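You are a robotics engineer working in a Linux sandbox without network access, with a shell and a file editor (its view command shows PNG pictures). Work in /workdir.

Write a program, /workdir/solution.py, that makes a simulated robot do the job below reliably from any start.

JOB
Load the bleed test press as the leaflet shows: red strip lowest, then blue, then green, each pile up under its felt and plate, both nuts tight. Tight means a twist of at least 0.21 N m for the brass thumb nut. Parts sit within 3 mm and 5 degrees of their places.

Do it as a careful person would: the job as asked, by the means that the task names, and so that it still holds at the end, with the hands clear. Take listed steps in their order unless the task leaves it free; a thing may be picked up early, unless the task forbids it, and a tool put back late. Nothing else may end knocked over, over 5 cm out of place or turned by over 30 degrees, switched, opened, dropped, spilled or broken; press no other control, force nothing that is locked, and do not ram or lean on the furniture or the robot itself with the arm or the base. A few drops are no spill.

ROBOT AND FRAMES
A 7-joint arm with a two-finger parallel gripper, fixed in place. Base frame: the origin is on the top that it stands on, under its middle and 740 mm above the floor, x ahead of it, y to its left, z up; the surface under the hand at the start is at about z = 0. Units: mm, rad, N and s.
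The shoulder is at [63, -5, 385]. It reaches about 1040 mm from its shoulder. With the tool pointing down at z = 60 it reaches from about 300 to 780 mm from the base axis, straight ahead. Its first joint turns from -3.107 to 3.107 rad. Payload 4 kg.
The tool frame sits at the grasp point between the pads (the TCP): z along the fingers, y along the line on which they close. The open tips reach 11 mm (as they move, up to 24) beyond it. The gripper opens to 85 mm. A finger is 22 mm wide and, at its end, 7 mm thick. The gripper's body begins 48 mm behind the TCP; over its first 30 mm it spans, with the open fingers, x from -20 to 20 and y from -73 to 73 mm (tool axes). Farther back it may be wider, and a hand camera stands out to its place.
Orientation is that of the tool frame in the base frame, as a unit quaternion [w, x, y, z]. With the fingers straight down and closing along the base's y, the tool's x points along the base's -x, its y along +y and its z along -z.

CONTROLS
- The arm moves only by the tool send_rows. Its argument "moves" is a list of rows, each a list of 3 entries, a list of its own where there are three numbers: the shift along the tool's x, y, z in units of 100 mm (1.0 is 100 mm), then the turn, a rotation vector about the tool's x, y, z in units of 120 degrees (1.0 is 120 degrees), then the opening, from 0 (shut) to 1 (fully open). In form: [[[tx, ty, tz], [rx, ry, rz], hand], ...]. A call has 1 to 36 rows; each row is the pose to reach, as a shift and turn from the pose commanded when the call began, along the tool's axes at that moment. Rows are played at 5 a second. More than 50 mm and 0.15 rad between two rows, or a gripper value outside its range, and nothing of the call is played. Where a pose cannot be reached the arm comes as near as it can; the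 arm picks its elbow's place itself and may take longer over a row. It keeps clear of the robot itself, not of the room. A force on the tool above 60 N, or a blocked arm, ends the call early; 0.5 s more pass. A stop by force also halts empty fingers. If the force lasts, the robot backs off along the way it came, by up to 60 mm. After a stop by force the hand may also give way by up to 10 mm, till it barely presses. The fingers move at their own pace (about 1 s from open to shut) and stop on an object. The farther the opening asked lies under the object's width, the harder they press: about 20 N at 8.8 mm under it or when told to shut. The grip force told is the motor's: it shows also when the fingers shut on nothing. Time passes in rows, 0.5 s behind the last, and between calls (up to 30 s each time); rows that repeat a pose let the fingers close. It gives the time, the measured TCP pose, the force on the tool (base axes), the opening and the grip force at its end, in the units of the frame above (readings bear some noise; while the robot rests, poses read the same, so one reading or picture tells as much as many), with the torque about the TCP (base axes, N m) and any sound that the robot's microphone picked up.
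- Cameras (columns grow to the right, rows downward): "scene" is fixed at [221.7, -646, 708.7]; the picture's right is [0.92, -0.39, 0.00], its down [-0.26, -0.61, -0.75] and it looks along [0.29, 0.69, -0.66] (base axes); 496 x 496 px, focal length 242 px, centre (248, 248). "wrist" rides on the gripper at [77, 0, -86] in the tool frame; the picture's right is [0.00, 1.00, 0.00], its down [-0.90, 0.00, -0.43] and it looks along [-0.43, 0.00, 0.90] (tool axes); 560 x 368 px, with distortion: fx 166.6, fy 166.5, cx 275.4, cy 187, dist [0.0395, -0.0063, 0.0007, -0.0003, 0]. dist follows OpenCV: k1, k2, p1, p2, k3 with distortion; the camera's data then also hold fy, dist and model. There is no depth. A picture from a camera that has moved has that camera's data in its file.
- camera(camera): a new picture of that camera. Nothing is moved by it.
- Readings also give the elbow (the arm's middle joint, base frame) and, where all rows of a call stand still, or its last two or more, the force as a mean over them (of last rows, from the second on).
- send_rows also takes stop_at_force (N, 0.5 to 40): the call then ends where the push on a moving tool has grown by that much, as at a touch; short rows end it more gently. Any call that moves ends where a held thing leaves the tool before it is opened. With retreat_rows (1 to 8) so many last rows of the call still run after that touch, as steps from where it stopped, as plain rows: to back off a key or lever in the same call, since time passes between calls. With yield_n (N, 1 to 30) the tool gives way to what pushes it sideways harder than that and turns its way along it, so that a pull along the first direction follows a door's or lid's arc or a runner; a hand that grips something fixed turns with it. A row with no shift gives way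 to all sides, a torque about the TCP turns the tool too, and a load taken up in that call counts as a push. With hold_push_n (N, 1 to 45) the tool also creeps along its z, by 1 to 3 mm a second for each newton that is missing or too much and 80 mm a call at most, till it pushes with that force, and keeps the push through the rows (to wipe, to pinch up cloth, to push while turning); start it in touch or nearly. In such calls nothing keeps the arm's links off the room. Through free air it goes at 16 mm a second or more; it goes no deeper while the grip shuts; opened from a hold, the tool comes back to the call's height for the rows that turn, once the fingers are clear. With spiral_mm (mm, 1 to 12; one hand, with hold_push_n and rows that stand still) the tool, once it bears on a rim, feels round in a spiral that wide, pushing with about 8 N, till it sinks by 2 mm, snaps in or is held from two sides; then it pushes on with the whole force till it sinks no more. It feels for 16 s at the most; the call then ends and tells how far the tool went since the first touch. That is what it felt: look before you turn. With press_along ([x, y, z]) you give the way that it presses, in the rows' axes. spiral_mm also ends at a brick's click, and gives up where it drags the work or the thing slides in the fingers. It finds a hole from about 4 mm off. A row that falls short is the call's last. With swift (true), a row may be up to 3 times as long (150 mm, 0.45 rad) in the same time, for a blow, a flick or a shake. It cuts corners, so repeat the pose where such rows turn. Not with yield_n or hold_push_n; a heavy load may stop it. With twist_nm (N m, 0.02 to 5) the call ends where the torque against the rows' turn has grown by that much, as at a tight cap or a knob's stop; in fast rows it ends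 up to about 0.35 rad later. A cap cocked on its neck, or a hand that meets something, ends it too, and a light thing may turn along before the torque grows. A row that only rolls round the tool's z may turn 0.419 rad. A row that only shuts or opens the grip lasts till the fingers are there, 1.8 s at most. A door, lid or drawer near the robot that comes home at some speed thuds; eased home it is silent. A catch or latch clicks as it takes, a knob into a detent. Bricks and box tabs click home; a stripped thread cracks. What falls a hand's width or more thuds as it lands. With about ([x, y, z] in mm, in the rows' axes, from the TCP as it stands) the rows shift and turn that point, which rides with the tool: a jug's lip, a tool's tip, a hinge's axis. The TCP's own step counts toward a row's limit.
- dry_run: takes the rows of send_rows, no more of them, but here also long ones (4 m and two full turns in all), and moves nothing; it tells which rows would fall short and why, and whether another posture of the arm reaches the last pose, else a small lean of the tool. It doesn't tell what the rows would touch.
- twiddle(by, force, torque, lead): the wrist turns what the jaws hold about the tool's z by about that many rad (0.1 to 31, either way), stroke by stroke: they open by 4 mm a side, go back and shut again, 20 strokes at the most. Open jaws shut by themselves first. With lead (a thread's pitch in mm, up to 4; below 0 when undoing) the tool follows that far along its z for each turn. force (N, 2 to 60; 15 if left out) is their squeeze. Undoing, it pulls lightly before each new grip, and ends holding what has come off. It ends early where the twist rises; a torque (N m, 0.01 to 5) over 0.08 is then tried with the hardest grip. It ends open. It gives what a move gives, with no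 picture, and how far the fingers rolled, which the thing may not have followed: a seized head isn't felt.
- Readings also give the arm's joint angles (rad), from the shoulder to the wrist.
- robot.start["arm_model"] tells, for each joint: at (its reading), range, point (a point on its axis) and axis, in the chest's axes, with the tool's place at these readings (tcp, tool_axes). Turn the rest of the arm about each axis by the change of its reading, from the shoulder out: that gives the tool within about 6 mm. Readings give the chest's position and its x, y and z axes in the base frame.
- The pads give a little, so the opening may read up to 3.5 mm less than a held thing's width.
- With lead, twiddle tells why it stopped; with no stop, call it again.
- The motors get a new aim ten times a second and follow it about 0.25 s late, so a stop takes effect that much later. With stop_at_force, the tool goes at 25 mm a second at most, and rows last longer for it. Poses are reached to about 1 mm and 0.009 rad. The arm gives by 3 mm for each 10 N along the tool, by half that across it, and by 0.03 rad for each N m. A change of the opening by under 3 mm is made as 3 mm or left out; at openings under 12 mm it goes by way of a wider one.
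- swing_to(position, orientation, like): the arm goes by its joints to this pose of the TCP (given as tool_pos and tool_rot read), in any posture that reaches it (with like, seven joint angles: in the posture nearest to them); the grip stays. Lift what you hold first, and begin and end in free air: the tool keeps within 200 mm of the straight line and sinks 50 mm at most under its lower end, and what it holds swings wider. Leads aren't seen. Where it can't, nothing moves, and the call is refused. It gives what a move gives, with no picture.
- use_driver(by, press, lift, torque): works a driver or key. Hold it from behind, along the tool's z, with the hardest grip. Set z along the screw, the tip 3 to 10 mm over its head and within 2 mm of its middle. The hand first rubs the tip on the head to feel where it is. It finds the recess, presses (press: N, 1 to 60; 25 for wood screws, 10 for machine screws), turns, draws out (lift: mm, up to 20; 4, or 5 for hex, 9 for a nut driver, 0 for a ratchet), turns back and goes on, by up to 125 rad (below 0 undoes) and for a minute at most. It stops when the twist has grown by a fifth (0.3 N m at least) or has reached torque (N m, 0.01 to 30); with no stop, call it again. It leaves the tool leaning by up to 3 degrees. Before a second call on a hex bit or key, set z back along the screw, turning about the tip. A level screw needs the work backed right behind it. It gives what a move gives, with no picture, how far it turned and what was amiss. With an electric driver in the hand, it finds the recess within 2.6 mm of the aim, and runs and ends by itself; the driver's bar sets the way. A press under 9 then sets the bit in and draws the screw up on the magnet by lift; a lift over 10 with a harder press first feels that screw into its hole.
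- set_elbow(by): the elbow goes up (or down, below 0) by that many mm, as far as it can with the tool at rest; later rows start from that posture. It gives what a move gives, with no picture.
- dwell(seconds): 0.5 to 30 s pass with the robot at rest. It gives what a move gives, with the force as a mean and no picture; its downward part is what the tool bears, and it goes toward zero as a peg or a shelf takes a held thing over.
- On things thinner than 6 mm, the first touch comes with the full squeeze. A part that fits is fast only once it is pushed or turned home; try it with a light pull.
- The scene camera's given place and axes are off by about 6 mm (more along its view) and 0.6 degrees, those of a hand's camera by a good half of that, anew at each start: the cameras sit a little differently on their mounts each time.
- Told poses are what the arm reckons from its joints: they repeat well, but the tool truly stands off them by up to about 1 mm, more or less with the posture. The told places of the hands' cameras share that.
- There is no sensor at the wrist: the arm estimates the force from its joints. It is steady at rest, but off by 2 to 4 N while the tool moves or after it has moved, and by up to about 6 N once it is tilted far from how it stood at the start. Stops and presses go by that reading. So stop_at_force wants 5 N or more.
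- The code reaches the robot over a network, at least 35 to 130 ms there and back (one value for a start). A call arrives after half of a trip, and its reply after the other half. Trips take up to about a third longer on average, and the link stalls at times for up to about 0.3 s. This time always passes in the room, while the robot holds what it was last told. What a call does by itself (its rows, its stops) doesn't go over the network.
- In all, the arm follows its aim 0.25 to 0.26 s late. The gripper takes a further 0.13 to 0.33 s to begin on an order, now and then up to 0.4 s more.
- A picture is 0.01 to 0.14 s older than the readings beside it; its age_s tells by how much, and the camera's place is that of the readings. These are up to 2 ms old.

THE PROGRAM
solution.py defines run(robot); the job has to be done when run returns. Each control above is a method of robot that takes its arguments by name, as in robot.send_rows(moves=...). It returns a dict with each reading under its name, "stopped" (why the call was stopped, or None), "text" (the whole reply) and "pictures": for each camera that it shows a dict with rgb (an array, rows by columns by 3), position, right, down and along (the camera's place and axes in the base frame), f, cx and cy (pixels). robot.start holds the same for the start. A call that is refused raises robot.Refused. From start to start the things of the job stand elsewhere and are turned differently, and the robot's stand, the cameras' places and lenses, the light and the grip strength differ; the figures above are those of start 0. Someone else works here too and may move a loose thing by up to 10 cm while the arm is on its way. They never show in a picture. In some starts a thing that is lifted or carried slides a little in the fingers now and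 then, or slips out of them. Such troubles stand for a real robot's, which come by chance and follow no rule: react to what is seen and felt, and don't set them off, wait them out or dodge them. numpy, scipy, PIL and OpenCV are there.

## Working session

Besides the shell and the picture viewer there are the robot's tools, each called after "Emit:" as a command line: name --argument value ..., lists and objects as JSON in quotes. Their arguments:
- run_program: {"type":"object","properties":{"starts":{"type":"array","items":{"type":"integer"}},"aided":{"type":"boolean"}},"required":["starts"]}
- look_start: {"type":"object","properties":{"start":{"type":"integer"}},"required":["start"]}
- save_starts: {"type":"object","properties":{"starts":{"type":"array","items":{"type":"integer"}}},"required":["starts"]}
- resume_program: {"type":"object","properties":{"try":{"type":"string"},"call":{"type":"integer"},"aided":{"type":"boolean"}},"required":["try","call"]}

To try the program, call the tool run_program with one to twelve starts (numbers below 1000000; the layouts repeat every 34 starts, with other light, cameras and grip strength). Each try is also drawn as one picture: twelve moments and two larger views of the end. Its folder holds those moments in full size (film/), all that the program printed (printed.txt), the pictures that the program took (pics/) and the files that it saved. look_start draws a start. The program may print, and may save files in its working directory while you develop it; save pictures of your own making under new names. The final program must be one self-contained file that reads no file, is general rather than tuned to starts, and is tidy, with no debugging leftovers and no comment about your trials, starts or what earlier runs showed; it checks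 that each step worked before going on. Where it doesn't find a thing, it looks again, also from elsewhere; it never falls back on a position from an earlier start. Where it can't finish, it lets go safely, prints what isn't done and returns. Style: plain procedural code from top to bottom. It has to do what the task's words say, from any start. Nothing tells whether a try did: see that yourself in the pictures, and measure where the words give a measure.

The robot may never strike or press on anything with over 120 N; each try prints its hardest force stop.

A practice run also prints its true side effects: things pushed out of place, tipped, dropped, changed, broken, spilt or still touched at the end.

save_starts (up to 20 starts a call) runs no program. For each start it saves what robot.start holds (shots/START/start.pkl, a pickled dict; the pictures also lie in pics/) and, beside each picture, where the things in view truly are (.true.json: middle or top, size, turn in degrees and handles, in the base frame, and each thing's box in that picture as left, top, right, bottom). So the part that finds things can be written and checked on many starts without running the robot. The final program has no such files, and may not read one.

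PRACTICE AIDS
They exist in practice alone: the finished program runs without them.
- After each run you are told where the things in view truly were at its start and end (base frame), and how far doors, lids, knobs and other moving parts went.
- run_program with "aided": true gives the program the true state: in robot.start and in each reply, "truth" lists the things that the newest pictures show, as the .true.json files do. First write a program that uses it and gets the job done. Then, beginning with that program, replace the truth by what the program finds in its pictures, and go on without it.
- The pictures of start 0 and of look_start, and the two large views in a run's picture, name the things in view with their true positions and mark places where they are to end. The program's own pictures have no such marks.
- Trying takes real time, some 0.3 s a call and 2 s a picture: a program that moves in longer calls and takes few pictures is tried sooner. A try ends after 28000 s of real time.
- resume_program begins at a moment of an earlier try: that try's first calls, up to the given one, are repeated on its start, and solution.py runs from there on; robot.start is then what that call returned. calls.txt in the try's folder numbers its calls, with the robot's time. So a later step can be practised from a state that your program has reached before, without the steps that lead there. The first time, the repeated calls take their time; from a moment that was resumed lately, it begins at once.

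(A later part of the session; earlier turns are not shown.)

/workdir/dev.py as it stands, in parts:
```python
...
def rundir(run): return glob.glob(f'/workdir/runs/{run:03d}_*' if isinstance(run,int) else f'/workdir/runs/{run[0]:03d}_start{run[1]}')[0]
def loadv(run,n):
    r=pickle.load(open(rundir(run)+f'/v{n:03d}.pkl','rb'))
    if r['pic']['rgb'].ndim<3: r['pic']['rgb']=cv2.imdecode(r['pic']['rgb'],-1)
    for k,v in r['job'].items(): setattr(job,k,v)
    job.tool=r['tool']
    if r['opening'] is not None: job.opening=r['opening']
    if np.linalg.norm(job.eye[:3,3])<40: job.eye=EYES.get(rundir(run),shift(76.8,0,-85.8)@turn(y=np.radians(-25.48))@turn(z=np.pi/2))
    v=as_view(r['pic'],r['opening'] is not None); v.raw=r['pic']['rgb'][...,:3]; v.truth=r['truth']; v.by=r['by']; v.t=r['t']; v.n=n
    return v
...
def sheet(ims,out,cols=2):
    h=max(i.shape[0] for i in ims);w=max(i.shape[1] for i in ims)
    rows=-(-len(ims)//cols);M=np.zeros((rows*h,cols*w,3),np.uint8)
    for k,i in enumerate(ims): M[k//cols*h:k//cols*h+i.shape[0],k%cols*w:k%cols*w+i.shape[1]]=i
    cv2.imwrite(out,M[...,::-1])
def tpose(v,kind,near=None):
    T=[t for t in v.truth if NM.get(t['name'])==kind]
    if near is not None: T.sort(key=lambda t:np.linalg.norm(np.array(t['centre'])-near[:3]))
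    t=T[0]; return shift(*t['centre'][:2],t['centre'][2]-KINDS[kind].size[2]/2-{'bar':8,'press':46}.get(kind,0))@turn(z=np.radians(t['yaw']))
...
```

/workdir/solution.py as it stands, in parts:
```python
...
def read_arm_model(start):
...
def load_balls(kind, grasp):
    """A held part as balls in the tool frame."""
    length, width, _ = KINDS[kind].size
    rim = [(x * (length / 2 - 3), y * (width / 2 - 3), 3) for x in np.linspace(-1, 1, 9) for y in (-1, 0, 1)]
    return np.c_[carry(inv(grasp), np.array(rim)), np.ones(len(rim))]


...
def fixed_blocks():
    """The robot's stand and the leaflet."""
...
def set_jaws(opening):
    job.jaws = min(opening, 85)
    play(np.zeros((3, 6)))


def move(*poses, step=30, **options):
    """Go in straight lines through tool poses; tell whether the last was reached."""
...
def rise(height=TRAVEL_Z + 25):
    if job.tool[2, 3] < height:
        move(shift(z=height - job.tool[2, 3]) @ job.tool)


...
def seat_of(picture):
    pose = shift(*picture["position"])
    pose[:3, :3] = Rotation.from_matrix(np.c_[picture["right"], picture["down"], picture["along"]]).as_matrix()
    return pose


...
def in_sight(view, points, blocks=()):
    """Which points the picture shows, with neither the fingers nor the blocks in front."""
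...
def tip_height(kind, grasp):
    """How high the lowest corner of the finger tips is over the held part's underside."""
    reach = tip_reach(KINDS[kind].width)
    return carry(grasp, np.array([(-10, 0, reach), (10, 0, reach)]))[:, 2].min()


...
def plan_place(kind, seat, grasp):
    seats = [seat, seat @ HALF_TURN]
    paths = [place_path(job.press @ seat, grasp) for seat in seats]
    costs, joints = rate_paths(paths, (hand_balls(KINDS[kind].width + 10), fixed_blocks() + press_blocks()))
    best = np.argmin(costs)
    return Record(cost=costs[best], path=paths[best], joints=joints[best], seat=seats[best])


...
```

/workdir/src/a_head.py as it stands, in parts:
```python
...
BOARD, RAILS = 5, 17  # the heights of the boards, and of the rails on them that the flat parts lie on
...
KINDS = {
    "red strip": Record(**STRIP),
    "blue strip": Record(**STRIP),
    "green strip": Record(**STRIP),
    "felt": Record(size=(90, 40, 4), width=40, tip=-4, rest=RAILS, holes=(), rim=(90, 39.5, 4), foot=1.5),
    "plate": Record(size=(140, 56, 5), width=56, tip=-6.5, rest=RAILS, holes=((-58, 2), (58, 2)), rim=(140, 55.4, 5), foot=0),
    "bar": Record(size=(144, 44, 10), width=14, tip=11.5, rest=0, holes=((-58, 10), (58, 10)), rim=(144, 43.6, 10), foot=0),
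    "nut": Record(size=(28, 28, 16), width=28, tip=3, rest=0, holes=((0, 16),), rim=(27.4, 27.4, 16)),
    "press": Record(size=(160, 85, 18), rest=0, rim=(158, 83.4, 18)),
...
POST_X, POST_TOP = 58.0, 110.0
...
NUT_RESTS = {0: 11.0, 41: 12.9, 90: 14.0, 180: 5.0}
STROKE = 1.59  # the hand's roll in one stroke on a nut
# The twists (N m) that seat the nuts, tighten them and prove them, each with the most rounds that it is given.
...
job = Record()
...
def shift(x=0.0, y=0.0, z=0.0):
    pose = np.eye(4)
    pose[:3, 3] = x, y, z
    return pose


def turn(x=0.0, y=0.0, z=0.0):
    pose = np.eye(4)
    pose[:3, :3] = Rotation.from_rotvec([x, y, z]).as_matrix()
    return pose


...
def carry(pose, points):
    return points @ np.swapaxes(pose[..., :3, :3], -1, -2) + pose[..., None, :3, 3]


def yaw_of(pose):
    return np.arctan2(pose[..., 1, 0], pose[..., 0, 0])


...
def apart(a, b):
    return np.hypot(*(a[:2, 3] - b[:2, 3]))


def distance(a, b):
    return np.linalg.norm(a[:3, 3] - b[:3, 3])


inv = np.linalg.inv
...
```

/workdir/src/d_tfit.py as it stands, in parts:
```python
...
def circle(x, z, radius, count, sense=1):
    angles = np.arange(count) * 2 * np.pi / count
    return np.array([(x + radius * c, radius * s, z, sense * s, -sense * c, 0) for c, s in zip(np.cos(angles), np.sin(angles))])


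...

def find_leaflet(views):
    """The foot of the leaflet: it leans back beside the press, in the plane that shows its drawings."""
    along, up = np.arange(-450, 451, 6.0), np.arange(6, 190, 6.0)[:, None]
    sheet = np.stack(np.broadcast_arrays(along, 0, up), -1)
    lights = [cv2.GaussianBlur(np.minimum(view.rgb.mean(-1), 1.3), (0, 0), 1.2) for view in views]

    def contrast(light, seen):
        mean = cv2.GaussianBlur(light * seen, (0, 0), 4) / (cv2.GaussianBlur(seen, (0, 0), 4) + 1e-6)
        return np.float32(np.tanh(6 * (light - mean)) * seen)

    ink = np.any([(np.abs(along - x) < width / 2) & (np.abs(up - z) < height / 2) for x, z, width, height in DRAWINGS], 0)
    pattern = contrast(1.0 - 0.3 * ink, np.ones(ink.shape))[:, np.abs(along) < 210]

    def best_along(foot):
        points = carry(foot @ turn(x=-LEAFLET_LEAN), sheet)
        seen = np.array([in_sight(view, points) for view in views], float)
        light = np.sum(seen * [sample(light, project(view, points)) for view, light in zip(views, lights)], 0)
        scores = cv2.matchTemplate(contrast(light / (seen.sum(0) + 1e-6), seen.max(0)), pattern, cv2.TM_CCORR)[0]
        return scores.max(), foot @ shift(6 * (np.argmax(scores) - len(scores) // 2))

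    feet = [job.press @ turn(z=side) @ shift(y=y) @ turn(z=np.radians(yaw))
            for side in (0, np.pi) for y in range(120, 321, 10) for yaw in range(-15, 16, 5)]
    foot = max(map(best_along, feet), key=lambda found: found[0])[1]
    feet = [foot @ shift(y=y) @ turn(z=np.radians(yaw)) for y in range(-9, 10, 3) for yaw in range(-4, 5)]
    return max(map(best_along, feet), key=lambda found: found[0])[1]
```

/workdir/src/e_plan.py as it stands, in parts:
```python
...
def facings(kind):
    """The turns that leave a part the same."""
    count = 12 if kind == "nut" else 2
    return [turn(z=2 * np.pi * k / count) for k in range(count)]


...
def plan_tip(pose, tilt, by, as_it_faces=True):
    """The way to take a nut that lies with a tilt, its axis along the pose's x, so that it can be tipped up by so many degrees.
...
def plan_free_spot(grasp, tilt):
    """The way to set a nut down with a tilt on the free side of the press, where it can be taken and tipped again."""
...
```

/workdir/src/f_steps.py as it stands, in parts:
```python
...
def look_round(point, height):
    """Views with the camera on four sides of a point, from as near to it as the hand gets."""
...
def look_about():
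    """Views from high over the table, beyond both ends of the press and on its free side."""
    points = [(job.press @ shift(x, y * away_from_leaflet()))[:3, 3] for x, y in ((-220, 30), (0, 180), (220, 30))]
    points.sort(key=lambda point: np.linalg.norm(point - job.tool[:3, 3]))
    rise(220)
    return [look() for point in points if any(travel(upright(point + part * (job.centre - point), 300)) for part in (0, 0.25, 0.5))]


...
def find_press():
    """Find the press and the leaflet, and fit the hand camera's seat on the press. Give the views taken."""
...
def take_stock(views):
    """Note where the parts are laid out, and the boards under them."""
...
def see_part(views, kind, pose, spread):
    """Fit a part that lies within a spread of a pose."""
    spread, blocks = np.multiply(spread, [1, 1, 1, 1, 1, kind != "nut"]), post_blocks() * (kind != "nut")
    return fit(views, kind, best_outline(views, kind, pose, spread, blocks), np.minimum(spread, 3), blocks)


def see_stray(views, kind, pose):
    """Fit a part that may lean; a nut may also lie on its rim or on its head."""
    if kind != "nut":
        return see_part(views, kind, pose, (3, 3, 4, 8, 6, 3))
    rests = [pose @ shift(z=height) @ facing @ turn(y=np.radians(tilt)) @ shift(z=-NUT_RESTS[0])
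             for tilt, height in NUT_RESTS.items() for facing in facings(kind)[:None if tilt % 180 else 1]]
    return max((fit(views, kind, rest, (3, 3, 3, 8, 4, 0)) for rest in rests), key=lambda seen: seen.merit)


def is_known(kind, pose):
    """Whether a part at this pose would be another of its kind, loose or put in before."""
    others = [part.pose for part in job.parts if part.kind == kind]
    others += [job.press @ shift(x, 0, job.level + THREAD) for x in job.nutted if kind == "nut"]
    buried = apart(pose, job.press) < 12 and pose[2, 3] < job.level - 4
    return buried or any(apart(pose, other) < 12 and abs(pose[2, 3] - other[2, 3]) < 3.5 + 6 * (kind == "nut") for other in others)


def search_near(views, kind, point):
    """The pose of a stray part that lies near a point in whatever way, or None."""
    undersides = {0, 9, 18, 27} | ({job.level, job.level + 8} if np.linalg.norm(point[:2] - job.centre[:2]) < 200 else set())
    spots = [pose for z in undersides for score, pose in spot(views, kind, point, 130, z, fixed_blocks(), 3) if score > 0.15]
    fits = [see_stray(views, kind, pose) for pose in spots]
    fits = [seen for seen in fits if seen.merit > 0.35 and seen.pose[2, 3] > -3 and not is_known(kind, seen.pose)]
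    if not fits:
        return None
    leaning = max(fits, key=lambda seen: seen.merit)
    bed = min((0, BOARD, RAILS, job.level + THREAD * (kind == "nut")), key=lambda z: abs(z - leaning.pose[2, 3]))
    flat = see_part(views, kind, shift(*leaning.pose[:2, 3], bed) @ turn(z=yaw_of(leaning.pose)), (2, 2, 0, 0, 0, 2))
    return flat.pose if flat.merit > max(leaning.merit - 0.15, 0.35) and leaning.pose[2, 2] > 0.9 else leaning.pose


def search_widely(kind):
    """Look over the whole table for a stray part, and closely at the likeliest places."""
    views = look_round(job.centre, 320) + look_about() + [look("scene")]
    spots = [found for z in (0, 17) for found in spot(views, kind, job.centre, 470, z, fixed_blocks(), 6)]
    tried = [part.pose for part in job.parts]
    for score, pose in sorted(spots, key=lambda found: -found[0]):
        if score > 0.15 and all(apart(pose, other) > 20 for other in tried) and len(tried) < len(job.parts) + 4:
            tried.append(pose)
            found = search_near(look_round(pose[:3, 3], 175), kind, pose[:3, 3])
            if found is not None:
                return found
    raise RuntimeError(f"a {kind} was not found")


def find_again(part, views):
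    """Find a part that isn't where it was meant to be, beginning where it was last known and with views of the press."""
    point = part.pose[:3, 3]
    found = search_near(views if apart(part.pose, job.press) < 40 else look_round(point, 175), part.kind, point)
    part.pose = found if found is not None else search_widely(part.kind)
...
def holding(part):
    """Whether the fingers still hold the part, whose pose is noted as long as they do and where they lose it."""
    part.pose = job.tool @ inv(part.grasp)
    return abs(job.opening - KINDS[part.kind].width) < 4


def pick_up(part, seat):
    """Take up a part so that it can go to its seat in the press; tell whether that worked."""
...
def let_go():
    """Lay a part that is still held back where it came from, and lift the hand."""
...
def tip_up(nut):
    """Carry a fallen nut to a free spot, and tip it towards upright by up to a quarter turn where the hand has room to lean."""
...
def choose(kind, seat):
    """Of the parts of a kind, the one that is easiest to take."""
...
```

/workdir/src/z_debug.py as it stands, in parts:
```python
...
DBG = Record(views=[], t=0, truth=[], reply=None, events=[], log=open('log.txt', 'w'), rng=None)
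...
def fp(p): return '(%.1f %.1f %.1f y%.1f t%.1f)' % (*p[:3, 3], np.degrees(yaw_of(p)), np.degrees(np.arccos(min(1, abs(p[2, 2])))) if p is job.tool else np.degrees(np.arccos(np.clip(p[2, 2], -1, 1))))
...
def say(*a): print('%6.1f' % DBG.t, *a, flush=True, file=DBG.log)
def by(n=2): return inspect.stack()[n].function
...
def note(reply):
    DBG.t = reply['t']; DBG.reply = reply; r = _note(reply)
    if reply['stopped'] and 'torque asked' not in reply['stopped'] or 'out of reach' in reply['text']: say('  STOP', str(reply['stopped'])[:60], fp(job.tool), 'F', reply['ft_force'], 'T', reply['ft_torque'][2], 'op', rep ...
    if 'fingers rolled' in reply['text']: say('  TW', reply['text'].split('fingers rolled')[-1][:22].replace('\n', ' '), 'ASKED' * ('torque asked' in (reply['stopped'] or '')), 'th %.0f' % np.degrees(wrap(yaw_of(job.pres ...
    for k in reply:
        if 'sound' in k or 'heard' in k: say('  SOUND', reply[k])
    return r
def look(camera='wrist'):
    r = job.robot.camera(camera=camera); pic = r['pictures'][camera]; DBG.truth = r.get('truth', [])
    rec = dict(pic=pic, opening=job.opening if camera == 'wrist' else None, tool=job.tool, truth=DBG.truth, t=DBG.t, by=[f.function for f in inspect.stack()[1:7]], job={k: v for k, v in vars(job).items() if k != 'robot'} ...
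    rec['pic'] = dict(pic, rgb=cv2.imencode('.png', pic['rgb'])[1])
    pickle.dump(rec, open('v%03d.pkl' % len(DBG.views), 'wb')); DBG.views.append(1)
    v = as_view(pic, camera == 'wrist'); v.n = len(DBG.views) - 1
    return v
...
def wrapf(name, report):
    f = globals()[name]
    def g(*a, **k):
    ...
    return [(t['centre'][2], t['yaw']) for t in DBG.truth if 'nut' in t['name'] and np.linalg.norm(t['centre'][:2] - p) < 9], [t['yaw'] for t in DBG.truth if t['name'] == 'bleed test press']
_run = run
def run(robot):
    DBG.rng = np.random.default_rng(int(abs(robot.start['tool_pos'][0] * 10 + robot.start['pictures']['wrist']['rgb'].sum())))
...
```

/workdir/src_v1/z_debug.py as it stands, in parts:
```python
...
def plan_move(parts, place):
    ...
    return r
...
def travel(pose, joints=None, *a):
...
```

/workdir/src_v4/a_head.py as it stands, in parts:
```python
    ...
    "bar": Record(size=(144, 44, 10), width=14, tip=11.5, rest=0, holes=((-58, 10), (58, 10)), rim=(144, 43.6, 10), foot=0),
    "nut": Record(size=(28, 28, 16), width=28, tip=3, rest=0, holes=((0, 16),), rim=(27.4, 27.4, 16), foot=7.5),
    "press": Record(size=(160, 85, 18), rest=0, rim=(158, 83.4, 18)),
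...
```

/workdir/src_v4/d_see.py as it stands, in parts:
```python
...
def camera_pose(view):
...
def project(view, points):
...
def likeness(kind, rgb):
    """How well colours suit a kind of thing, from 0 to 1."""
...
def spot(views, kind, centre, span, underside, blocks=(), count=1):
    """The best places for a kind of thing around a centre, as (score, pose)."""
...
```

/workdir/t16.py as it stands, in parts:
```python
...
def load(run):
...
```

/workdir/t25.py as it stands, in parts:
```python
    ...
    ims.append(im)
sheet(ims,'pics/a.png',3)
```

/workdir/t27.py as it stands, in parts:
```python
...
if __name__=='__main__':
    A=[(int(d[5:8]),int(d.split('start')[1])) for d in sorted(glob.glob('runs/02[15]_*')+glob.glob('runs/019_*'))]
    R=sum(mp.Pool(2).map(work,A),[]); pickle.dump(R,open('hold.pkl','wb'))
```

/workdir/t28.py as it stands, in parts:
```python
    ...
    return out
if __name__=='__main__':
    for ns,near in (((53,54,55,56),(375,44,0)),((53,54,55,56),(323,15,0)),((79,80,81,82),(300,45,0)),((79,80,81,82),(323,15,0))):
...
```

```bash
cd /workdir && cat > t29.py <<'EOF'
from dev import *
def nut_match(view, pose, show=None):
    corner = project(view, carry(pose, np.array([[0, 0, 11.0]])))[0] - 20
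    rgb = cv2.warpAffine(view.rgb, np.c_[4 * np.eye(2), -4 * corner], (160, 160))
    brass = np.sqrt(np.maximum(rgb[..., :2].min(-1) - rgb[..., 2], 0)) * likeness("nut", rgb)
    top = (inv(pose) @ camera_pose(view))[2, 3] > 11
    shapes = [(7, (0, 6), 0.8), (14, (6, 16), 0.8), (14, (16,), 1), (4.4, (16,), 0.3)] if top else [(14, (6, 16), 0.8), (14, (6,), 1), (7, (0, 6), 0.8), (7, (0,), 1), (4.6, (0,), 0.3)]
    drawing = np.zeros((160, 160), np.float32)
    for radius, heights, shade in shapes:
        pixels = project(view, carry(pose, np.vstack([circle(0, z, radius, 24)[:, :3] for z in heights])))
        cv2.fillConvexPoly(drawing, cv2.convexHull(np.int32(4 * (pixels - corner) + 0.5)), shade)
    drawing = cv2.GaussianBlur(drawing, (0, 0), 3)
    if show is not None: show.append(np.vstack([rgb*150, np.repeat(brass[...,None],3,2)*300, np.repeat(drawing[...,None],3,2)*250]).clip(0,255).astype(np.uint8))
    return cv2.matchTemplate(brass, drawing[20:-20, 20:-20], cv2.TM_CCOEFF_NORMED).max()
def states(views,pose):
    out={}
    for tilt,height in NUT_RESTS.items():
        P=[pose @ shift(z=height) @ facing @ turn(y=np.radians(tilt)) @ shift(z=-NUT_RESTS[0]) for facing in facings('nut')[:None if tilt%180 else 1]]
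        out[tilt]=max(((np.mean([nut_match(v,p) for v in views]),p) for p in P),key=lambda f:f[0])
    return out
if __name__=='__main__':
    show=[]
    for ns,near in (((53,54,55,56),(375,44,0)),((53,54,55,56),(323,15,0)),((79,80,81,82),(300,45,0)),((79,80,81,82),(323,15,0))):
        V=[loadv((25,3),n) for n in ns]; T=tpose(V[0],'nut',np.array(near))
        t0=time.time()
        for z in (0,9):
            sc,p=spot(V,'nut',T[:3,3],20,z)[0]
            o=states(V,p); print(z,'%.2f'%sc,{k:'%.3f'%f[0] for k,f in o.items()})
        print(time.time()-t0)
        b=max(o.values(),key=lambda f:f[0])[1]
        for v in V[:3]: nut_match(v,b,show)
    sheet(show,'pics/a.png',12)
EOF
python3 t29.py
```

```text
0 0.89 {0: '0.974', 41: '0.966', 90: '0.856', 180: '0.980'}
9 0.68 {0: '0.953', 41: '0.949', 90: '0.867', 180: '0.965'}
0.8599770069122314
0 0.92 {0: '0.985', 41: '0.970', 90: '0.866', 180: '0.979'}
9 0.80 {0: '0.971', 41: '0.954', 90: '0.871', 180: '0.970'}
0.783135175704956
0 0.89 {0: '0.966', 41: '0.953', 90: '0.847', 180: '0.968'}
9 0.67 {0: '0.947', 41: '0.942', 90: '0.860', 180: '0.955'}
0.803107500076294
0 0.94 {0: '0.972', 41: '0.961', 90: '0.841', 180: '0.971'}
9 0.78 {0: '0.955', 41: '0.946', 90: '0.850', 180: '0.959'}
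0.7909491062164307
```

View /workdir/pics/a.png

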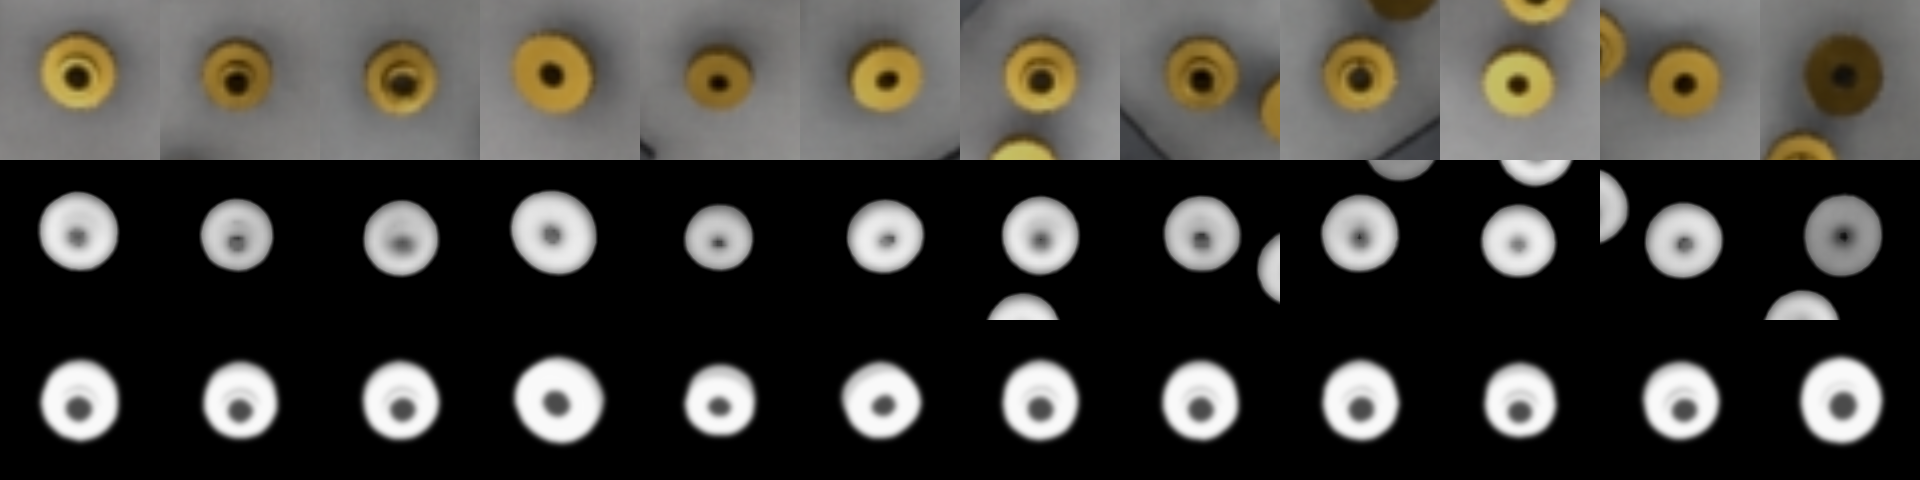

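```bash
cd /workdir && cat > t29.py <<'EOF'
from dev import *
import multiprocessing as mp
def nut_match(view, pose, show=None):
    middle, across = project(view, carry(pose, np.array([[0, 0, 11.0]])))[0], view.focal[0] / distance(camera_pose(view), pose)
    zoom = 3 / across
    rgb = cv2.warpAffine(view.rgb, np.c_[zoom * np.eye(2), 80 - zoom * middle], (160, 160))
    brass = np.sqrt(np.maximum(rgb[..., :2].min(-1) - rgb[..., 2], 0)) * likeness("nut", rgb)
    top = (inv(pose) @ camera_pose(view))[2, 3] > 11
    shapes = [(7, (0, 6), S), (14, (6, 16), S), (14, (16,), 1), (4, (16,), H)] if top else [(14, (6, 16), S), (14, (6,), 1), (7, (0, 6), S), (7, (0,), 1), (4.8, (0,), H)]
    drawing = np.zeros((160, 160), np.float32)
    for radius, heights, shade in shapes:
        pixels = project(view, carry(pose, np.vstack([circle(0, z, radius, 24)[:, :3] for z in heights])))
        cv2.fillConvexPoly(drawing, cv2.convexHull(np.int32(zoom * (pixels - middle) + 80.5)), shade)
    drawing = cv2.GaussianBlur(drawing, (0, 0), 0.7 * zoom)
    if show is not None: show.append(np.vstack([rgb*150, np.repeat(brass[...,None],3,2)*300, np.repeat(drawing[...,None],3,2)*250]).clip(0,255).astype(np.uint8))
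    return cv2.matchTemplate(brass, drawing[22:-22, 22:-22], cv2.TM_CCOEFF_NORMED).max()
S,H=0.8,0.35
def states(views,head):
    out={}
    for tilt,height in NUT_RESTS.items():
        P=[head @ facing @ turn(y=np.radians(tilt)) @ shift(z=-NUT_RESTS[0]) for facing in facings('nut')[:None if tilt%180 else 1]]
        out[tilt]=max(((np.mean([nut_match(v,p) for v in views]),p) for p in P),key=lambda f:f[0])
    return out
def work(a):
    run,s=a; out=[]
    for n in range(len(glob.glob(rundir((run,s))+'/v*.pkl'))):
        r=pickle.load(open(rundir((run,s))+f'/v{n:03d}.pkl','rb'))
        if r['by'][0]!='locate' or not r['truth'] or r['job']['stacked']<10 or r['tool'][2,3]>70: continue
        v=loadv((run,s),n)
        t=min([t for t in v.truth if 'nut' in t['name']],key=lambda t:np.linalg.norm(t['centre']-job.tool[:3,3]))
        o=states([v],shift(*t['centre'][:2],11 if t['tilt']<90 else 5))
        out.append((run,s,n,t['tilt'],[f[0] for f in o.values()],o))
    return out
if __name__=='__main__':
    A=[(int(d[5:8]),int(d.split('start')[1])) for d in sorted(glob.glob('runs/02[15]_*'))]
    R=sum(mp.Pool(2).map(work,A),[]); show=[]
    np.set_printoptions(precision=3)
    X=np.array([r[4] for r in R if r[3]<90]); print(len(X),'upright mean',X.mean(0),'margin min',(X[:,:1]-X).min(0),'mean',(X[:,:1]-X).mean(0))
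    for r in R:
        if r[3]>90 or r[4][0]-max(r[4][1:])<0.008:
            print(r[:4],np.array(r[4])); v=loadv(r[:2],r[2]); nut_match(v,r[5][0 if r[3]<90 else 180][1],show)
    sheet(show[:12],'pics/a.png',12)
EOF
python3 t29.py
```

```text
45 upright mean [0.984 0.958 0.915 0.957] margin min [0.    0.01  0.037 0.016] mean [0.    0.026 0.069 0.027]
(25, 3, 58, 180) [0.962 0.94  0.922 0.977]
(25, 3, 84, 180) [0.918 0.894 0.891 0.911]
```

View /workdir/pics/a.png

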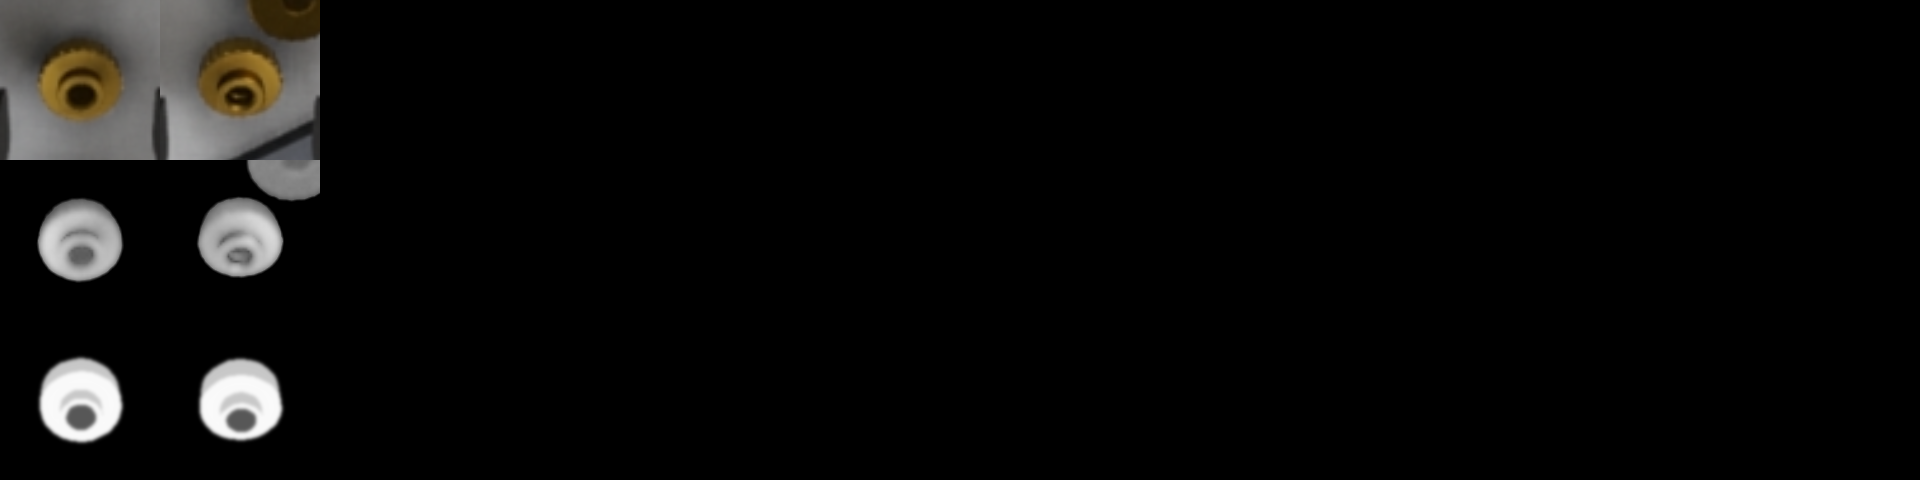

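```bash
cd /workdir && cat > t30.py <<'EOF'
from dev import *
import multiprocessing as mp
def edgy(image, soft):
    slope = np.hypot(cv2.Sobel(image, -1, 1, 0), cv2.Sobel(image, -1, 0, 1)) / 8
    return slope ** 2 / (slope ** 2 + soft ** 2)
def nut_match(view, pose, show=None):
    middle, zoom = project(view, carry(pose, np.array([[0, 0, 11.0]])))[0], 3 * distance(camera_pose(view), pose) / view.focal[0]
    rgb = cv2.warpAffine(view.rgb, np.c_[zoom * np.eye(2), 80 - zoom * middle], (160, 160), flags=cv2.INTER_CUBIC)
    top = (inv(pose) @ camera_pose(view))[2, 3] > 11
    shapes = [(7, (0, 6), 0.7), (14, (6, 16), 0.7), (14, (16,), 1), (3.8, (16,), 0.2)] if top else [(14, (6, 16), 0.7), (14, (6,), 1), (7, (0, 6), 0.5), (7, (0,), 1), (4.8, (0,), 0.2)]
    drawing = np.zeros((160, 160), np.float32)
    for radius, heights, shade in shapes:
        pixels = project(view, carry(pose, np.vstack([circle(0, z, radius, 24)[:, :3] for z in heights])))
        cv2.fillConvexPoly(drawing, cv2.convexHull(np.int32(zoom * (pixels - middle) + 80.5)), shade)
    drawing = cv2.GaussianBlur(drawing, (0, 0), 0.7 * zoom)
    brass = likeness("nut", rgb) * np.sqrt(np.maximum(rgb[..., 0], 0))
    brass /= np.percentile(brass[50:110,50:110],80)+1e-3
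    out=[]
    for soft in (0.04,0.08,0.15):
        a,b=edgy(brass, soft/zoom), edgy(drawing, soft/zoom)
        out.append(cv2.matchTemplate(a, b[22:-22, 22:-22], cv2.TM_CCOEFF_NORMED).max())
        if show is not None and soft==0.08: show.append(np.vstack([rgb*150, np.repeat(a[...,None],3,2)*250, np.repeat(b[...,None],3,2)*250]).clip(0,255).astype(np.uint8))
    out.append(cv2.matchTemplate(brass, drawing[22:-22, 22:-22], cv2.TM_CCOEFF_NORMED).max())
    return out
def rests(head,tilt): return [head @ facing @ turn(y=np.radians(tilt)) @ shift(z=-NUT_RESTS[0]) for facing in facings('nut')[:None if tilt%180 else 1]]
def states(views,head):
    return np.array([np.max([np.mean([nut_match(v,p) for v in views],0) for p in rests(head,tilt)],0) for tilt in NUT_RESTS]).T
def work(a):
    run,s=a; out=[]
    for n in range(len(glob.glob(rundir((run,s))+'/v*.pkl'))):
        r=pickle.load(open(rundir((run,s))+f'/v{n:03d}.pkl','rb'))
        if r['by'][0]!='locate' or not r['truth'] or r['job']['stacked']<10: continue
        v=loadv((run,s),n)
        t=min([t for t in v.truth if 'nut' in t['name']],key=lambda t:np.linalg.norm(t['centre']-job.tool[:3,3]))
        head=shift(*t['centre'][:2],11 if t['tilt']<90 else 5)
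        out.append((run,s,n,t['tilt'],states([v],head),r['tool'][2,3]<70,head))
    return out
if __name__=='__main__':
    A=[(int(d[5:8]),int(d.split('start')[1])) for d in sorted(glob.glob('runs/02[15]_*'))]
    R=sum(mp.Pool(2).map(work,A),[]); show=[]
    np.set_printoptions(precision=3)
    for close in (True,False):
        X=np.array([r[4] for r in R if r[3]<90 and r[5]==close]); print(close,len(X),'\n',np.c_[X[...,0].mean(0),(X[...,:1]-X).min(0)[:,1:],(X[...,:1]-X).mean(0)[:,1:]])
    for r in R:
        if r[3]>90:
            print(r[:4],(r[4][:,3:]-r[4])[:,:3].ravel()); v=loadv(r[:2],r[2]); nut_match(v,rests(r[6],180)[0],show)
    for r in R[:4]: v=loadv(r[:2],r[2]); nut_match(v,rests(r[6],0)[0],show)
    for ns,near in (((53,54,55,56),(375,44,0)),((53,54,55,56),(323,15,0)),((79,80,81,82),(300,45,0)),((79,80,81,82),(323,15,0))):
        V=[loadv((25,3),n) for n in ns]; T=tpose(V[0],'nut',np.array(near))
        print(states(V,T@shift(z=8)).ravel())
    sheet(show[:12],'pics/a.png',8)
EOF
python3 t30.py
```

```text
multiprocessing.pool.RemoteTraceback: 
"""
Traceback (most recent call last):
  File "/workdir/t30.py", line 36, in work
    out.append((run,s,n,t['tilt'],states([v],head),r['tool'][2,3]<70,head))
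                                  ~~~~~~^^^^^^^^^^
  File "/workdir/t30.py", line 27, in states
    return np.array([np.max([np.mean([nut_match(v,p) for v in views],0) for p in rests(head,tilt)],0) for tilt in NUT_RESTS]).T
                                      ~~~~~~~~~^^^^^
  File "/workdir/t30.py", line 21, in nut_match
    out.append(cv2.matchTemplate(a, b[22:-22, 22:-22], cv2.TM_CCOEFF_NORMED).max())
               ~~~~~~~~~~~~~~~~~^^^^^^^^^^^^^^^^^^^^^^^^^^^^^^^^^^^^^^^^^^^^
cv2.error: OpenCV(4.12.0) /io/opencv/modules/imgproc/src/templmatch.cpp:1168: error: (-215:Assertion failed) (depth == CV_8U || depth == CV_32F) && type == _templ.type() && _img.dims() <= 2 in function 'matchTemplate'

"""

The above exception was the direct cause of the following exception:

Traceback (most recent call last):
  File "/workdir/t30.py", line 40, in <module>
    R=sum(mp.Pool(2).map(work,A),[]); show=[]
          ~~~~~~~~~~~~~~^^^^^^^^
cv2.error: OpenCV(4.12.0) /io/opencv/modules/imgproc/src/templmatch.cpp:1168: error: (-215:Assertion failed) (depth == CV_8U || depth == CV_32F) && type == _templ.type() && _img.dims() <= 2 in function 'matchTemplate'
```

View /workdir/pics/a.png

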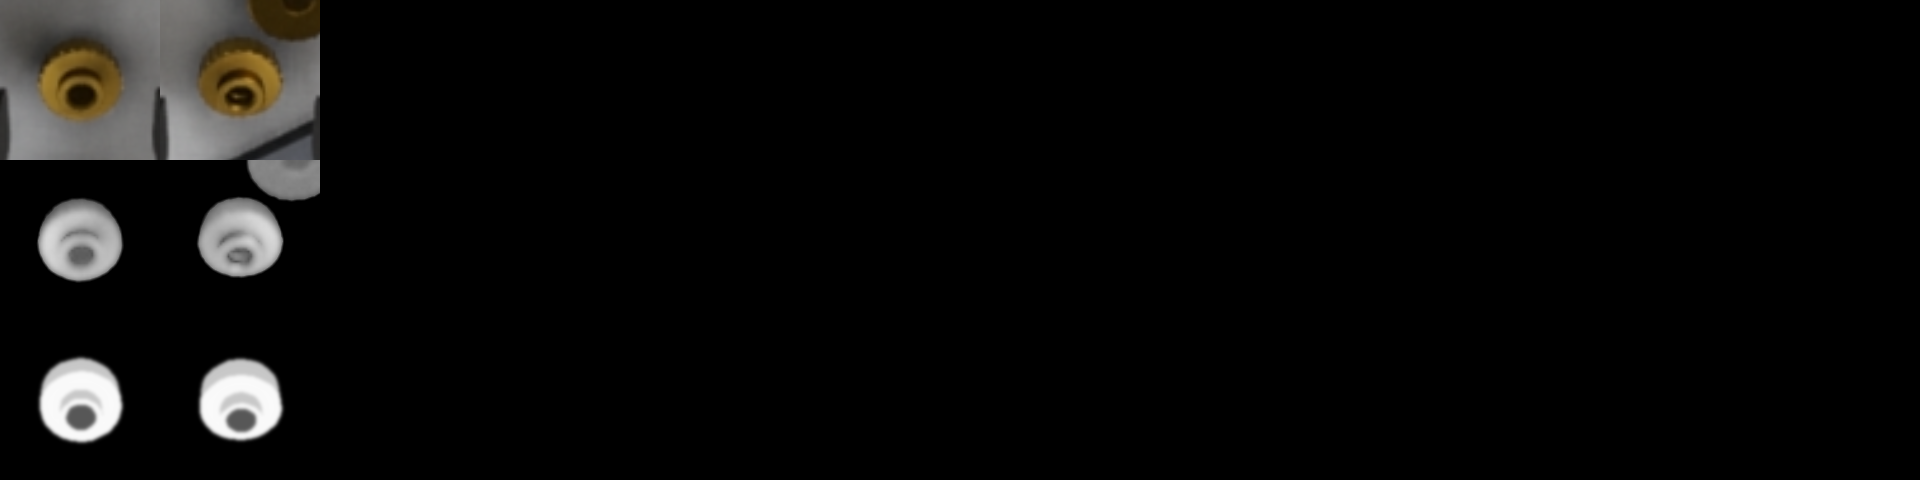

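```bash
cd /workdir && sed -i 's|    return slope \*\* 2 / (slope \*\* 2 + soft \*\* 2)|    return np.float32(slope ** 2 / (slope ** 2 + soft ** 2))|' t30.py && time python3 t30.py
```

```text
True 45 
 [[ 0.823  0.116  0.067  0.072  0.242  0.275  0.136]
 [ 0.832  0.091  0.202  0.128  0.233  0.313  0.154]
 [ 0.824  0.046  0.24   0.116  0.183  0.338  0.142]
 [ 0.977 -0.     0.081  0.019  0.031  0.115  0.041]]
False 45 
 [[ 0.739 -0.075 -0.016 -0.013  0.078  0.316  0.073]
 [ 0.755 -0.075 -0.009  0.     0.102  0.364  0.09 ]
 [ 0.735 -0.086 -0.002  0.     0.103  0.366  0.085]
 [ 0.848 -0.039 -0.053  0.     0.012  0.149  0.015]]
(25, 3, 57, 180) [0.186 0.143 0.21  0.124 0.2   0.31  0.081 0.167 0.378 0.001 0.03  0.172]
(25, 3, 58, 180) [0.281 0.353 0.303 0.246 0.308 0.322 0.18  0.222 0.313 0.027 0.055 0.099]
(25, 3, 83, 180) [ 0.172  0.158  0.244  0.118  0.178  0.333  0.069  0.138  0.326 -0.005  0.027  0.14 ]
(25, 3, 84, 180) [0.215 0.243 0.256 0.177 0.273 0.319 0.116 0.199 0.318 0.007 0.033 0.05 ]
[0.577 0.612 0.503 0.743 0.67  0.621 0.449 0.772 0.733 0.646 0.425 0.792 0.973 0.935 0.759 0.97 ]
[0.815 0.659 0.484 0.701 0.836 0.671 0.466 0.707 0.826 0.673 0.44  0.702 0.978 0.941 0.758 0.955]
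[0.619 0.632 0.504 0.764 0.709 0.647 0.461 0.79  0.765 0.651 0.432 0.807 0.977 0.93  0.754 0.972]
[0.783 0.661 0.445 0.711 0.816 0.67  0.412 0.722 0.811 0.673 0.383 0.724 0.976 0.936 0.749 0.961]
real	0m14.190s
user	0m22.526s
sys	0m0.309s
```

View /workdir/pics/a.png

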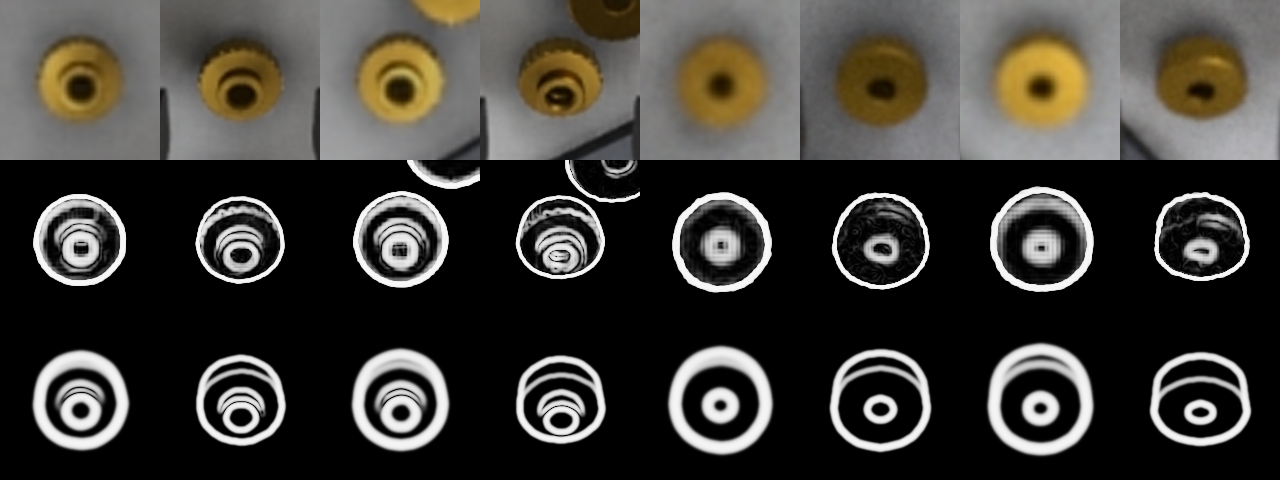

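```bash
cd /workdir && cp src_v4/d_tfit.py src/d_tfit.py && python3 - <<'EOF'
def rep(a,b):
    global s
    assert s.count(a)==1,(s.count(a),a); s=s.replace(a,b)
p='src/a_head.py'; s=open(p).read()
rep('''rim=(27.4, 27.4, 16))''','''rim=(27.4, 27.4, 16), foot=7.5)''')
rep('''STROKE = 1.59''','''# The cylinders that draw a nut seen from its head and from its collar: the radius, heights and shade of each.
NUT_FROM_HEAD = ((7, (0, 6), 0.7), (14, (6, 16), 0.7), (14, (16,), 1), (3.8, (16,), 0.2))
NUT_FROM_COLLAR = ((14, (6, 16), 0.7), (14, (6,), 1), (7, (0, 6), 0.5), (7, (0,), 1), (4.8, (0,), 0.2))
STROKE = 1.59''')
open(p,'w').write(s)

p='src/d_tfit.py'; s=open(p).read()
rep('''def find_leaflet(views):''','''def match_nut(view, pose):
    """How well the edges of a nut, drawn at a pose, match those in a view, and by what shift they do so best."""
    camera, middle = camera_pose(view), project(view, carry(pose, np.array([[0, 0, NUT_RESTS[0]]])))[0]
    zoom = 3 * distance(camera, pose) / view.focal[0]
    rgb = cv2.warpAffine(view.rgb, np.c_[zoom * np.eye(2), 80 - zoom * middle], (160, 160), flags=cv2.INTER_CUBIC)
    brass = likeness("nut", rgb) * np.sqrt(np.abs(rgb[..., 0]))
    drawing = np.zeros((116, 116), np.float32)
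    for radius, heights, shade in NUT_FROM_HEAD if (inv(pose) @ camera)[2, 3] > NUT_RESTS[0] else NUT_FROM_COLLAR:
        pixels = project(view, carry(pose, np.vstack([circle(0, z, radius, 24)[:, :3] for z in heights])))
        cv2.fillConvexPoly(drawing, cv2.convexHull(np.int32(zoom * (pixels - middle) + 58.5)), shade)
    images = brass / (np.percentile(brass[50:110, 50:110], 80) + 0.01), cv2.GaussianBlur(drawing, (0, 0), 0.7 * zoom)
    slopes = [(cv2.Sobel(image, -1, 1, 0) ** 2 + cv2.Sobel(image, -1, 0, 1) ** 2) * zoom ** 2 for image in images]
    scores = cv2.matchTemplate(*(np.float32(slope / (slope + 0.4)) for slope in slopes), cv2.TM_CCOEFF_NORMED)
    _, score, _, place = cv2.minMaxLoc(scores)
    return score, camera[:3, :2] @ np.subtract(place, 22) / 3


def find_leaflet(views):''')
open(p,'w').write(s)

p='src/f_steps.py'; s=open(p).read()
a=s.index('def see_stray'); b=s.index('def search_widely')
s=s[:a]+'''def is_known(kind, pose):
    """Whether a part at this pose would be another of its kind, loose or put in before."""
    others = [part.pose for part in job.parts if part.kind == kind]
    if kind == "nut":
        return any(apart(pose, other) < 16 for other in others + [job.press @ shift(x) for x in job.nutted])
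    buried = apart(pose, job.press) < 12 and pose[2, 3] < job.level - 4
    return buried or any(apart(pose, other) < 12 and abs(pose[2, 3] - other[2, 3]) < 3.5 for other in others)


def search_nut(views, point):
    """The pose of a stray nut near a point, or None. A look from close by helps to tell which way up it lies."""
    spots = [found for z in range(-12, 96, 3) for found in spot(views, "nut", point, 130, z, fixed_blocks(), 3)]
    score, pose = max(spots, key=lambda found: found[0] * (not is_known("nut", found[1])))
    if score < 0.35 or is_known("nut", pose):
        return None
    head = pose @ shift(z=KINDS["nut"].size[2])
    views = [view for view in views if in_sight(view, head[None, :3, 3], fixed_blocks())[0]]
    plan = plan_move(Record(kind="nut", pose=head @ shift(z=-NUT_RESTS[0])), None)
    set_jaws(KINDS["nut"].width + 16)
    if plan.cost < np.inf and travel(plan.path[0], plan.joints):
        views += [look()] * 2 if move(*plan.path[1:3]) else []
        move(*plan.path[1::-1])
    ways = [(tilt, turn(z=yaw) @ turn(y=np.radians(tilt)) @ shift(z=-NUT_RESTS[0]))
            for tilt in NUT_RESTS for yaw in np.radians(range(0, 360 if tilt % 180 else 1, 10))]
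    tilt, way = max(ways, key=lambda found: sum(match_nut(view, head @ found[1])[0] for view in views))
    if head[2, 3] < NUT_RESTS[tilt] + 3.5:
        head[2, 3] = NUT_RESTS[tilt]
    head[:2, 3] += np.median([match_nut(view, head @ way)[1][:2] for view in views], 0)
    return head @ way


def search_near(views, kind, point):
    """The pose of a stray part that lies near a point, flat or leaning, or None."""
    if kind == "nut":
        return search_nut(views, point)
    undersides = {0, 9, 18, 27} | ({job.level, job.level + 8} if np.linalg.norm(point[:2] - job.centre[:2]) < 200 else set())
    spots = [pose for z in undersides for score, pose in spot(views, kind, point, 130, z, fixed_blocks(), 3) if score > 0.15]
    fits = [see_part(views, kind, pose, (3, 3, 4, 8, 6, 3)) for pose in spots]
    fits = [seen for seen in fits if seen.merit > 0.35 and seen.pose[2, 3] > -3 and not is_known(kind, seen.pose)]
    if not fits:
        return None
    leaning = max(fits, key=lambda seen: seen.merit)
    bed = min((0, BOARD, RAILS, job.level), key=lambda z: abs(z - leaning.pose[2, 3]))
    flat = see_part(views, kind, shift(*leaning.pose[:2, 3], bed) @ turn(z=yaw_of(leaning.pose)), (2, 2, 0, 0, 0, 2))
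    return flat.pose if flat.merit > max(leaning.merit - 0.15, 0.35) else leaning.pose


'''+s[b:]
rep('''    plan = plan_move(Record(kind="nut", pose=head @ shift(z=-NUT_RESTS[0])), None)
''','''    plan = plan_tip(head @ shift(z=-NUT_RESTS[0]), 0, 0, False)
''')
open(p,'w').write(s)
p='src/z_debug.py'; s=open(p).read()
rep('''_run = run
''','''def nut_report(r, views, point):
    if r is None: return say('NUTSEARCH none')
    T = sorted([t for t in DBG.truth if 'nut' in t['name']], key=lambda t: np.linalg.norm(t['centre'] - r[:3, 3]))
    say('NUTSEARCH', (r @ shift(z=8))[:3, 3], 'tilt %.0f az %.0f' % (np.degrees(np.arccos(r[2, 2])), np.degrees(np.arctan2(r[1, 2], r[0, 2]))), 'TRUE', [(t['centre'], t['tilt']) for t in T[:1]], 'v', len(DBG.views) - 1)
wrapf('search_nut', nut_report)
wrapf('take', lambda r, part, pose, plan: by(2) == 'tip_up' and say('TAKE', r, 'op', job.opening, 'lean %.0f' % np.degrees(np.arcsin(-plan.grasp[0, 2])), 'off', (inv(plan.grasp) @ part.grasp)[:3, 3]))
wrapf('set_down', lambda r, part, plan: say('SETDOWN', part.kind, 'cost %.0f' % plan.cost, fp(part.pose), 'planned', fp(plan.path[3] @ inv(part.grasp))))
_run = run
''')
open(p,'w').write(s)
EOF
cat > x2.py <<'EOF'

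def _run(robot):
    job.robot, job.arm = robot, read_arm_model(robot.start)
    note(robot.start)
    job.eye = inv(job.tool) @ seat_of(robot.start["pictures"]["wrist"])
    job.press = job.leaflet = job.held = None
    job.parts, job.boards, job.nutted = [], [], {}
    job.stacked, job.level = 0, KINDS["press"].size[2]
    take_stock(find_press() + look_about())
    seat = shift(POST_X, 0, 95)
    part = choose('nut', seat); part.home = None
    drops = 0
    while DBG.t < 620:
        if part.pose[2, 2] < 0.9:
            tip_up(part)
        elif pick_up(part, seat):
            drops += 1
            if drops % 2 == 0:
                plan = plan_place('nut', seat, part.grasp); travel(plan.path[0], plan.joints, load_balls('nut', part.grasp))
            move(job.tool @ shift(z=24) @ turn(y=DBG.rng.uniform(-0.6, 0.6)) @ shift(z=-24))
            holding(part); set_jaws(60); say('DROP', fp(part.pose))
        let_go(); rise(175); set_jaws(85)
        point = part.pose[:3, 3]
        found = search_near(look_round(point, 175), 'nut', point)
        part.pose = found if found is not None else search_widely('nut')
EOF
./build.sh && cat x2.py >> solution.py && python3 - <<'EOF'
from dev import *
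for ns,near in (((53,54,55,56),(375,44,0)),((79,80,81,82),(300,45,0))):
    V=[loadv((25,3),n) for n in ns]; T=tpose(V[0],'nut',np.array(near))
    import dev
    dev.set_jaws=lambda o:None; dev.travel=lambda *a:False
    t0=time.time(); p=search_nut(V,T[:3,3]+[20,10,0]); print(p@shift(z=8),T[:3,3],time.time()-t0)
    t0=time.time(); lying=shift(*p[:2,3]); pl=plan_tip(lying,180,90,False); print(pl.cost,time.time()-t0)
    g=shift(z=14)@turn(y=-np.pi/2)@shift(z=-5)@pl.grasp
    print(tip_height('nut',pl.grasp),tip_height('nut',g))
    t0=time.time(); q=plan_free_spot(g,90); print(q.cost,(q.path[3]@inv(g))[:3],time.time()-t0)
EOF
```

```text
1373 solution.py
[[ -1.     0.     0.   375.21]
 [  0.     1.     0.    44.24]
 [ -0.     0.    -1.     8.  ]
 [  0.     0.     0.     1.  ]] [375.  44.   0.] 2.562145233154297
0.130500583012366 0.09978437423706055
0.2623845660501303 0.35283912309963483
4.09950520529104 [[  0.87   0.5   -0.   500.35]
 [ -0.5    0.87   0.     9.96]
 [  0.    -0.     1.     0.  ]] 7.356544494628906
[[ -1.     0.     0.   300.32]
 [  0.     1.     0.    46.16]
 [ -0.     0.    -1.    13.  ]
 [  0.     0.     0.     1.  ]] [300.  46.   0.] 2.612572193145752
10.275451543244245 0.2290058135986328
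0.2623845660501303 0.35283912309963483
4.11916679139481 [[  0.86   0.5    0.   500.22]
 [ -0.5    0.86   0.    10.28]
 [  0.    -0.     1.     0.  ]] 7.633610963821411
```

```bash
cd /workdir && python3 - <<'EOF'
def rep(a,b):
    global s
    assert s.count(a)==1,(s.count(a),a); s=s.replace(a,b)
p='src/d_tfit.py'; s=open(p).read()
rep('''match those in a view, and by what shift they do so best."""''','''match those in a view, and the pixel of its head's middle."""''')
rep('''    return score, camera[:3, :2] @ np.subtract(place, 22) / 3
''','''    return score, middle + np.subtract(place, 22) / zoom


def fit_nut(views, head):
    """The pose of a nut that stands, leans, or lies on its rim or head, with the middle of its head near a point."""
    ways = [(tilt, turn(z=yaw) @ turn(y=np.radians(tilt)) @ shift(z=-NUT_RESTS[0]))
            for tilt in NUT_RESTS for yaw in np.radians(range(0, 360 if tilt % 180 else 1, 10))]
    tilt, way = max(ways, key=lambda found: sum(match_nut(view, shift(*head) @ found[1])[0] for view in views))
    pixels = np.array([match_nut(view, shift(*head) @ way)[1] for view in views])
    x, y, z = least_squares(lambda point: np.ravel([project(view, point[None])[0] for view in views] - pixels), head, loss="cauchy").x
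    return shift(x, y, z if z > NUT_RESTS[tilt] + 3 else NUT_RESTS[tilt]) @ way
''')
open(p,'w').write(s)
p='src/f_steps.py'; s=open(p).read()
a=s.index('    head = pose @ shift(z=KINDS["nut"].size[2])'); b=s.index('def search_near')
s=s[:a]+'''    head = pose[:3, 3] + [0, 0, KINDS["nut"].size[2]]
    views = [view for view in views if in_sight(view, head[None], fixed_blocks())[0]]
    plan = plan_tip(shift(*head) @ shift(z=-NUT_RESTS[0]), 0, 0, False)
    set_jaws(KINDS["nut"].width + 16)
    if plan.cost < np.inf and travel(plan.path[0], plan.joints):
        views += [look()] * 2 if move(*plan.path[1:3]) else []
        move(*plan.path[1::-1])
    return fit_nut(views, head)


'''+s[b:]
open(p,'w').write(s)
EOF
./build.sh && cat x2.py >> solution.py && python3 - <<'EOF'
from dev import *
for ns,near in (((53,54,55,56),(375,44,0)),((79,80,81,82),(300,45,0))):
    V=[loadv((25,3),n) for n in ns]; T=tpose(V[0],'nut',np.array(near))
    import dev
    dev.set_jaws=lambda o:None; dev.travel=lambda *a:False
    t0=time.time(); p=search_nut(V,T[:3,3]+[20,10,0]); print((p@shift(z=8))[:3,2:].T,T[:3,3],time.time()-t0)
EOF
```

```text
1377 solution.py
[[  0.     0.    -1.  ]
 [375.31  44.2    8.  ]] [375.  44.   0.] 2.5401315689086914
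[[  0.     0.    -1.  ]
 [300.18  46.     8.  ]] [300.  46.   0.] 2.295349359512329
```

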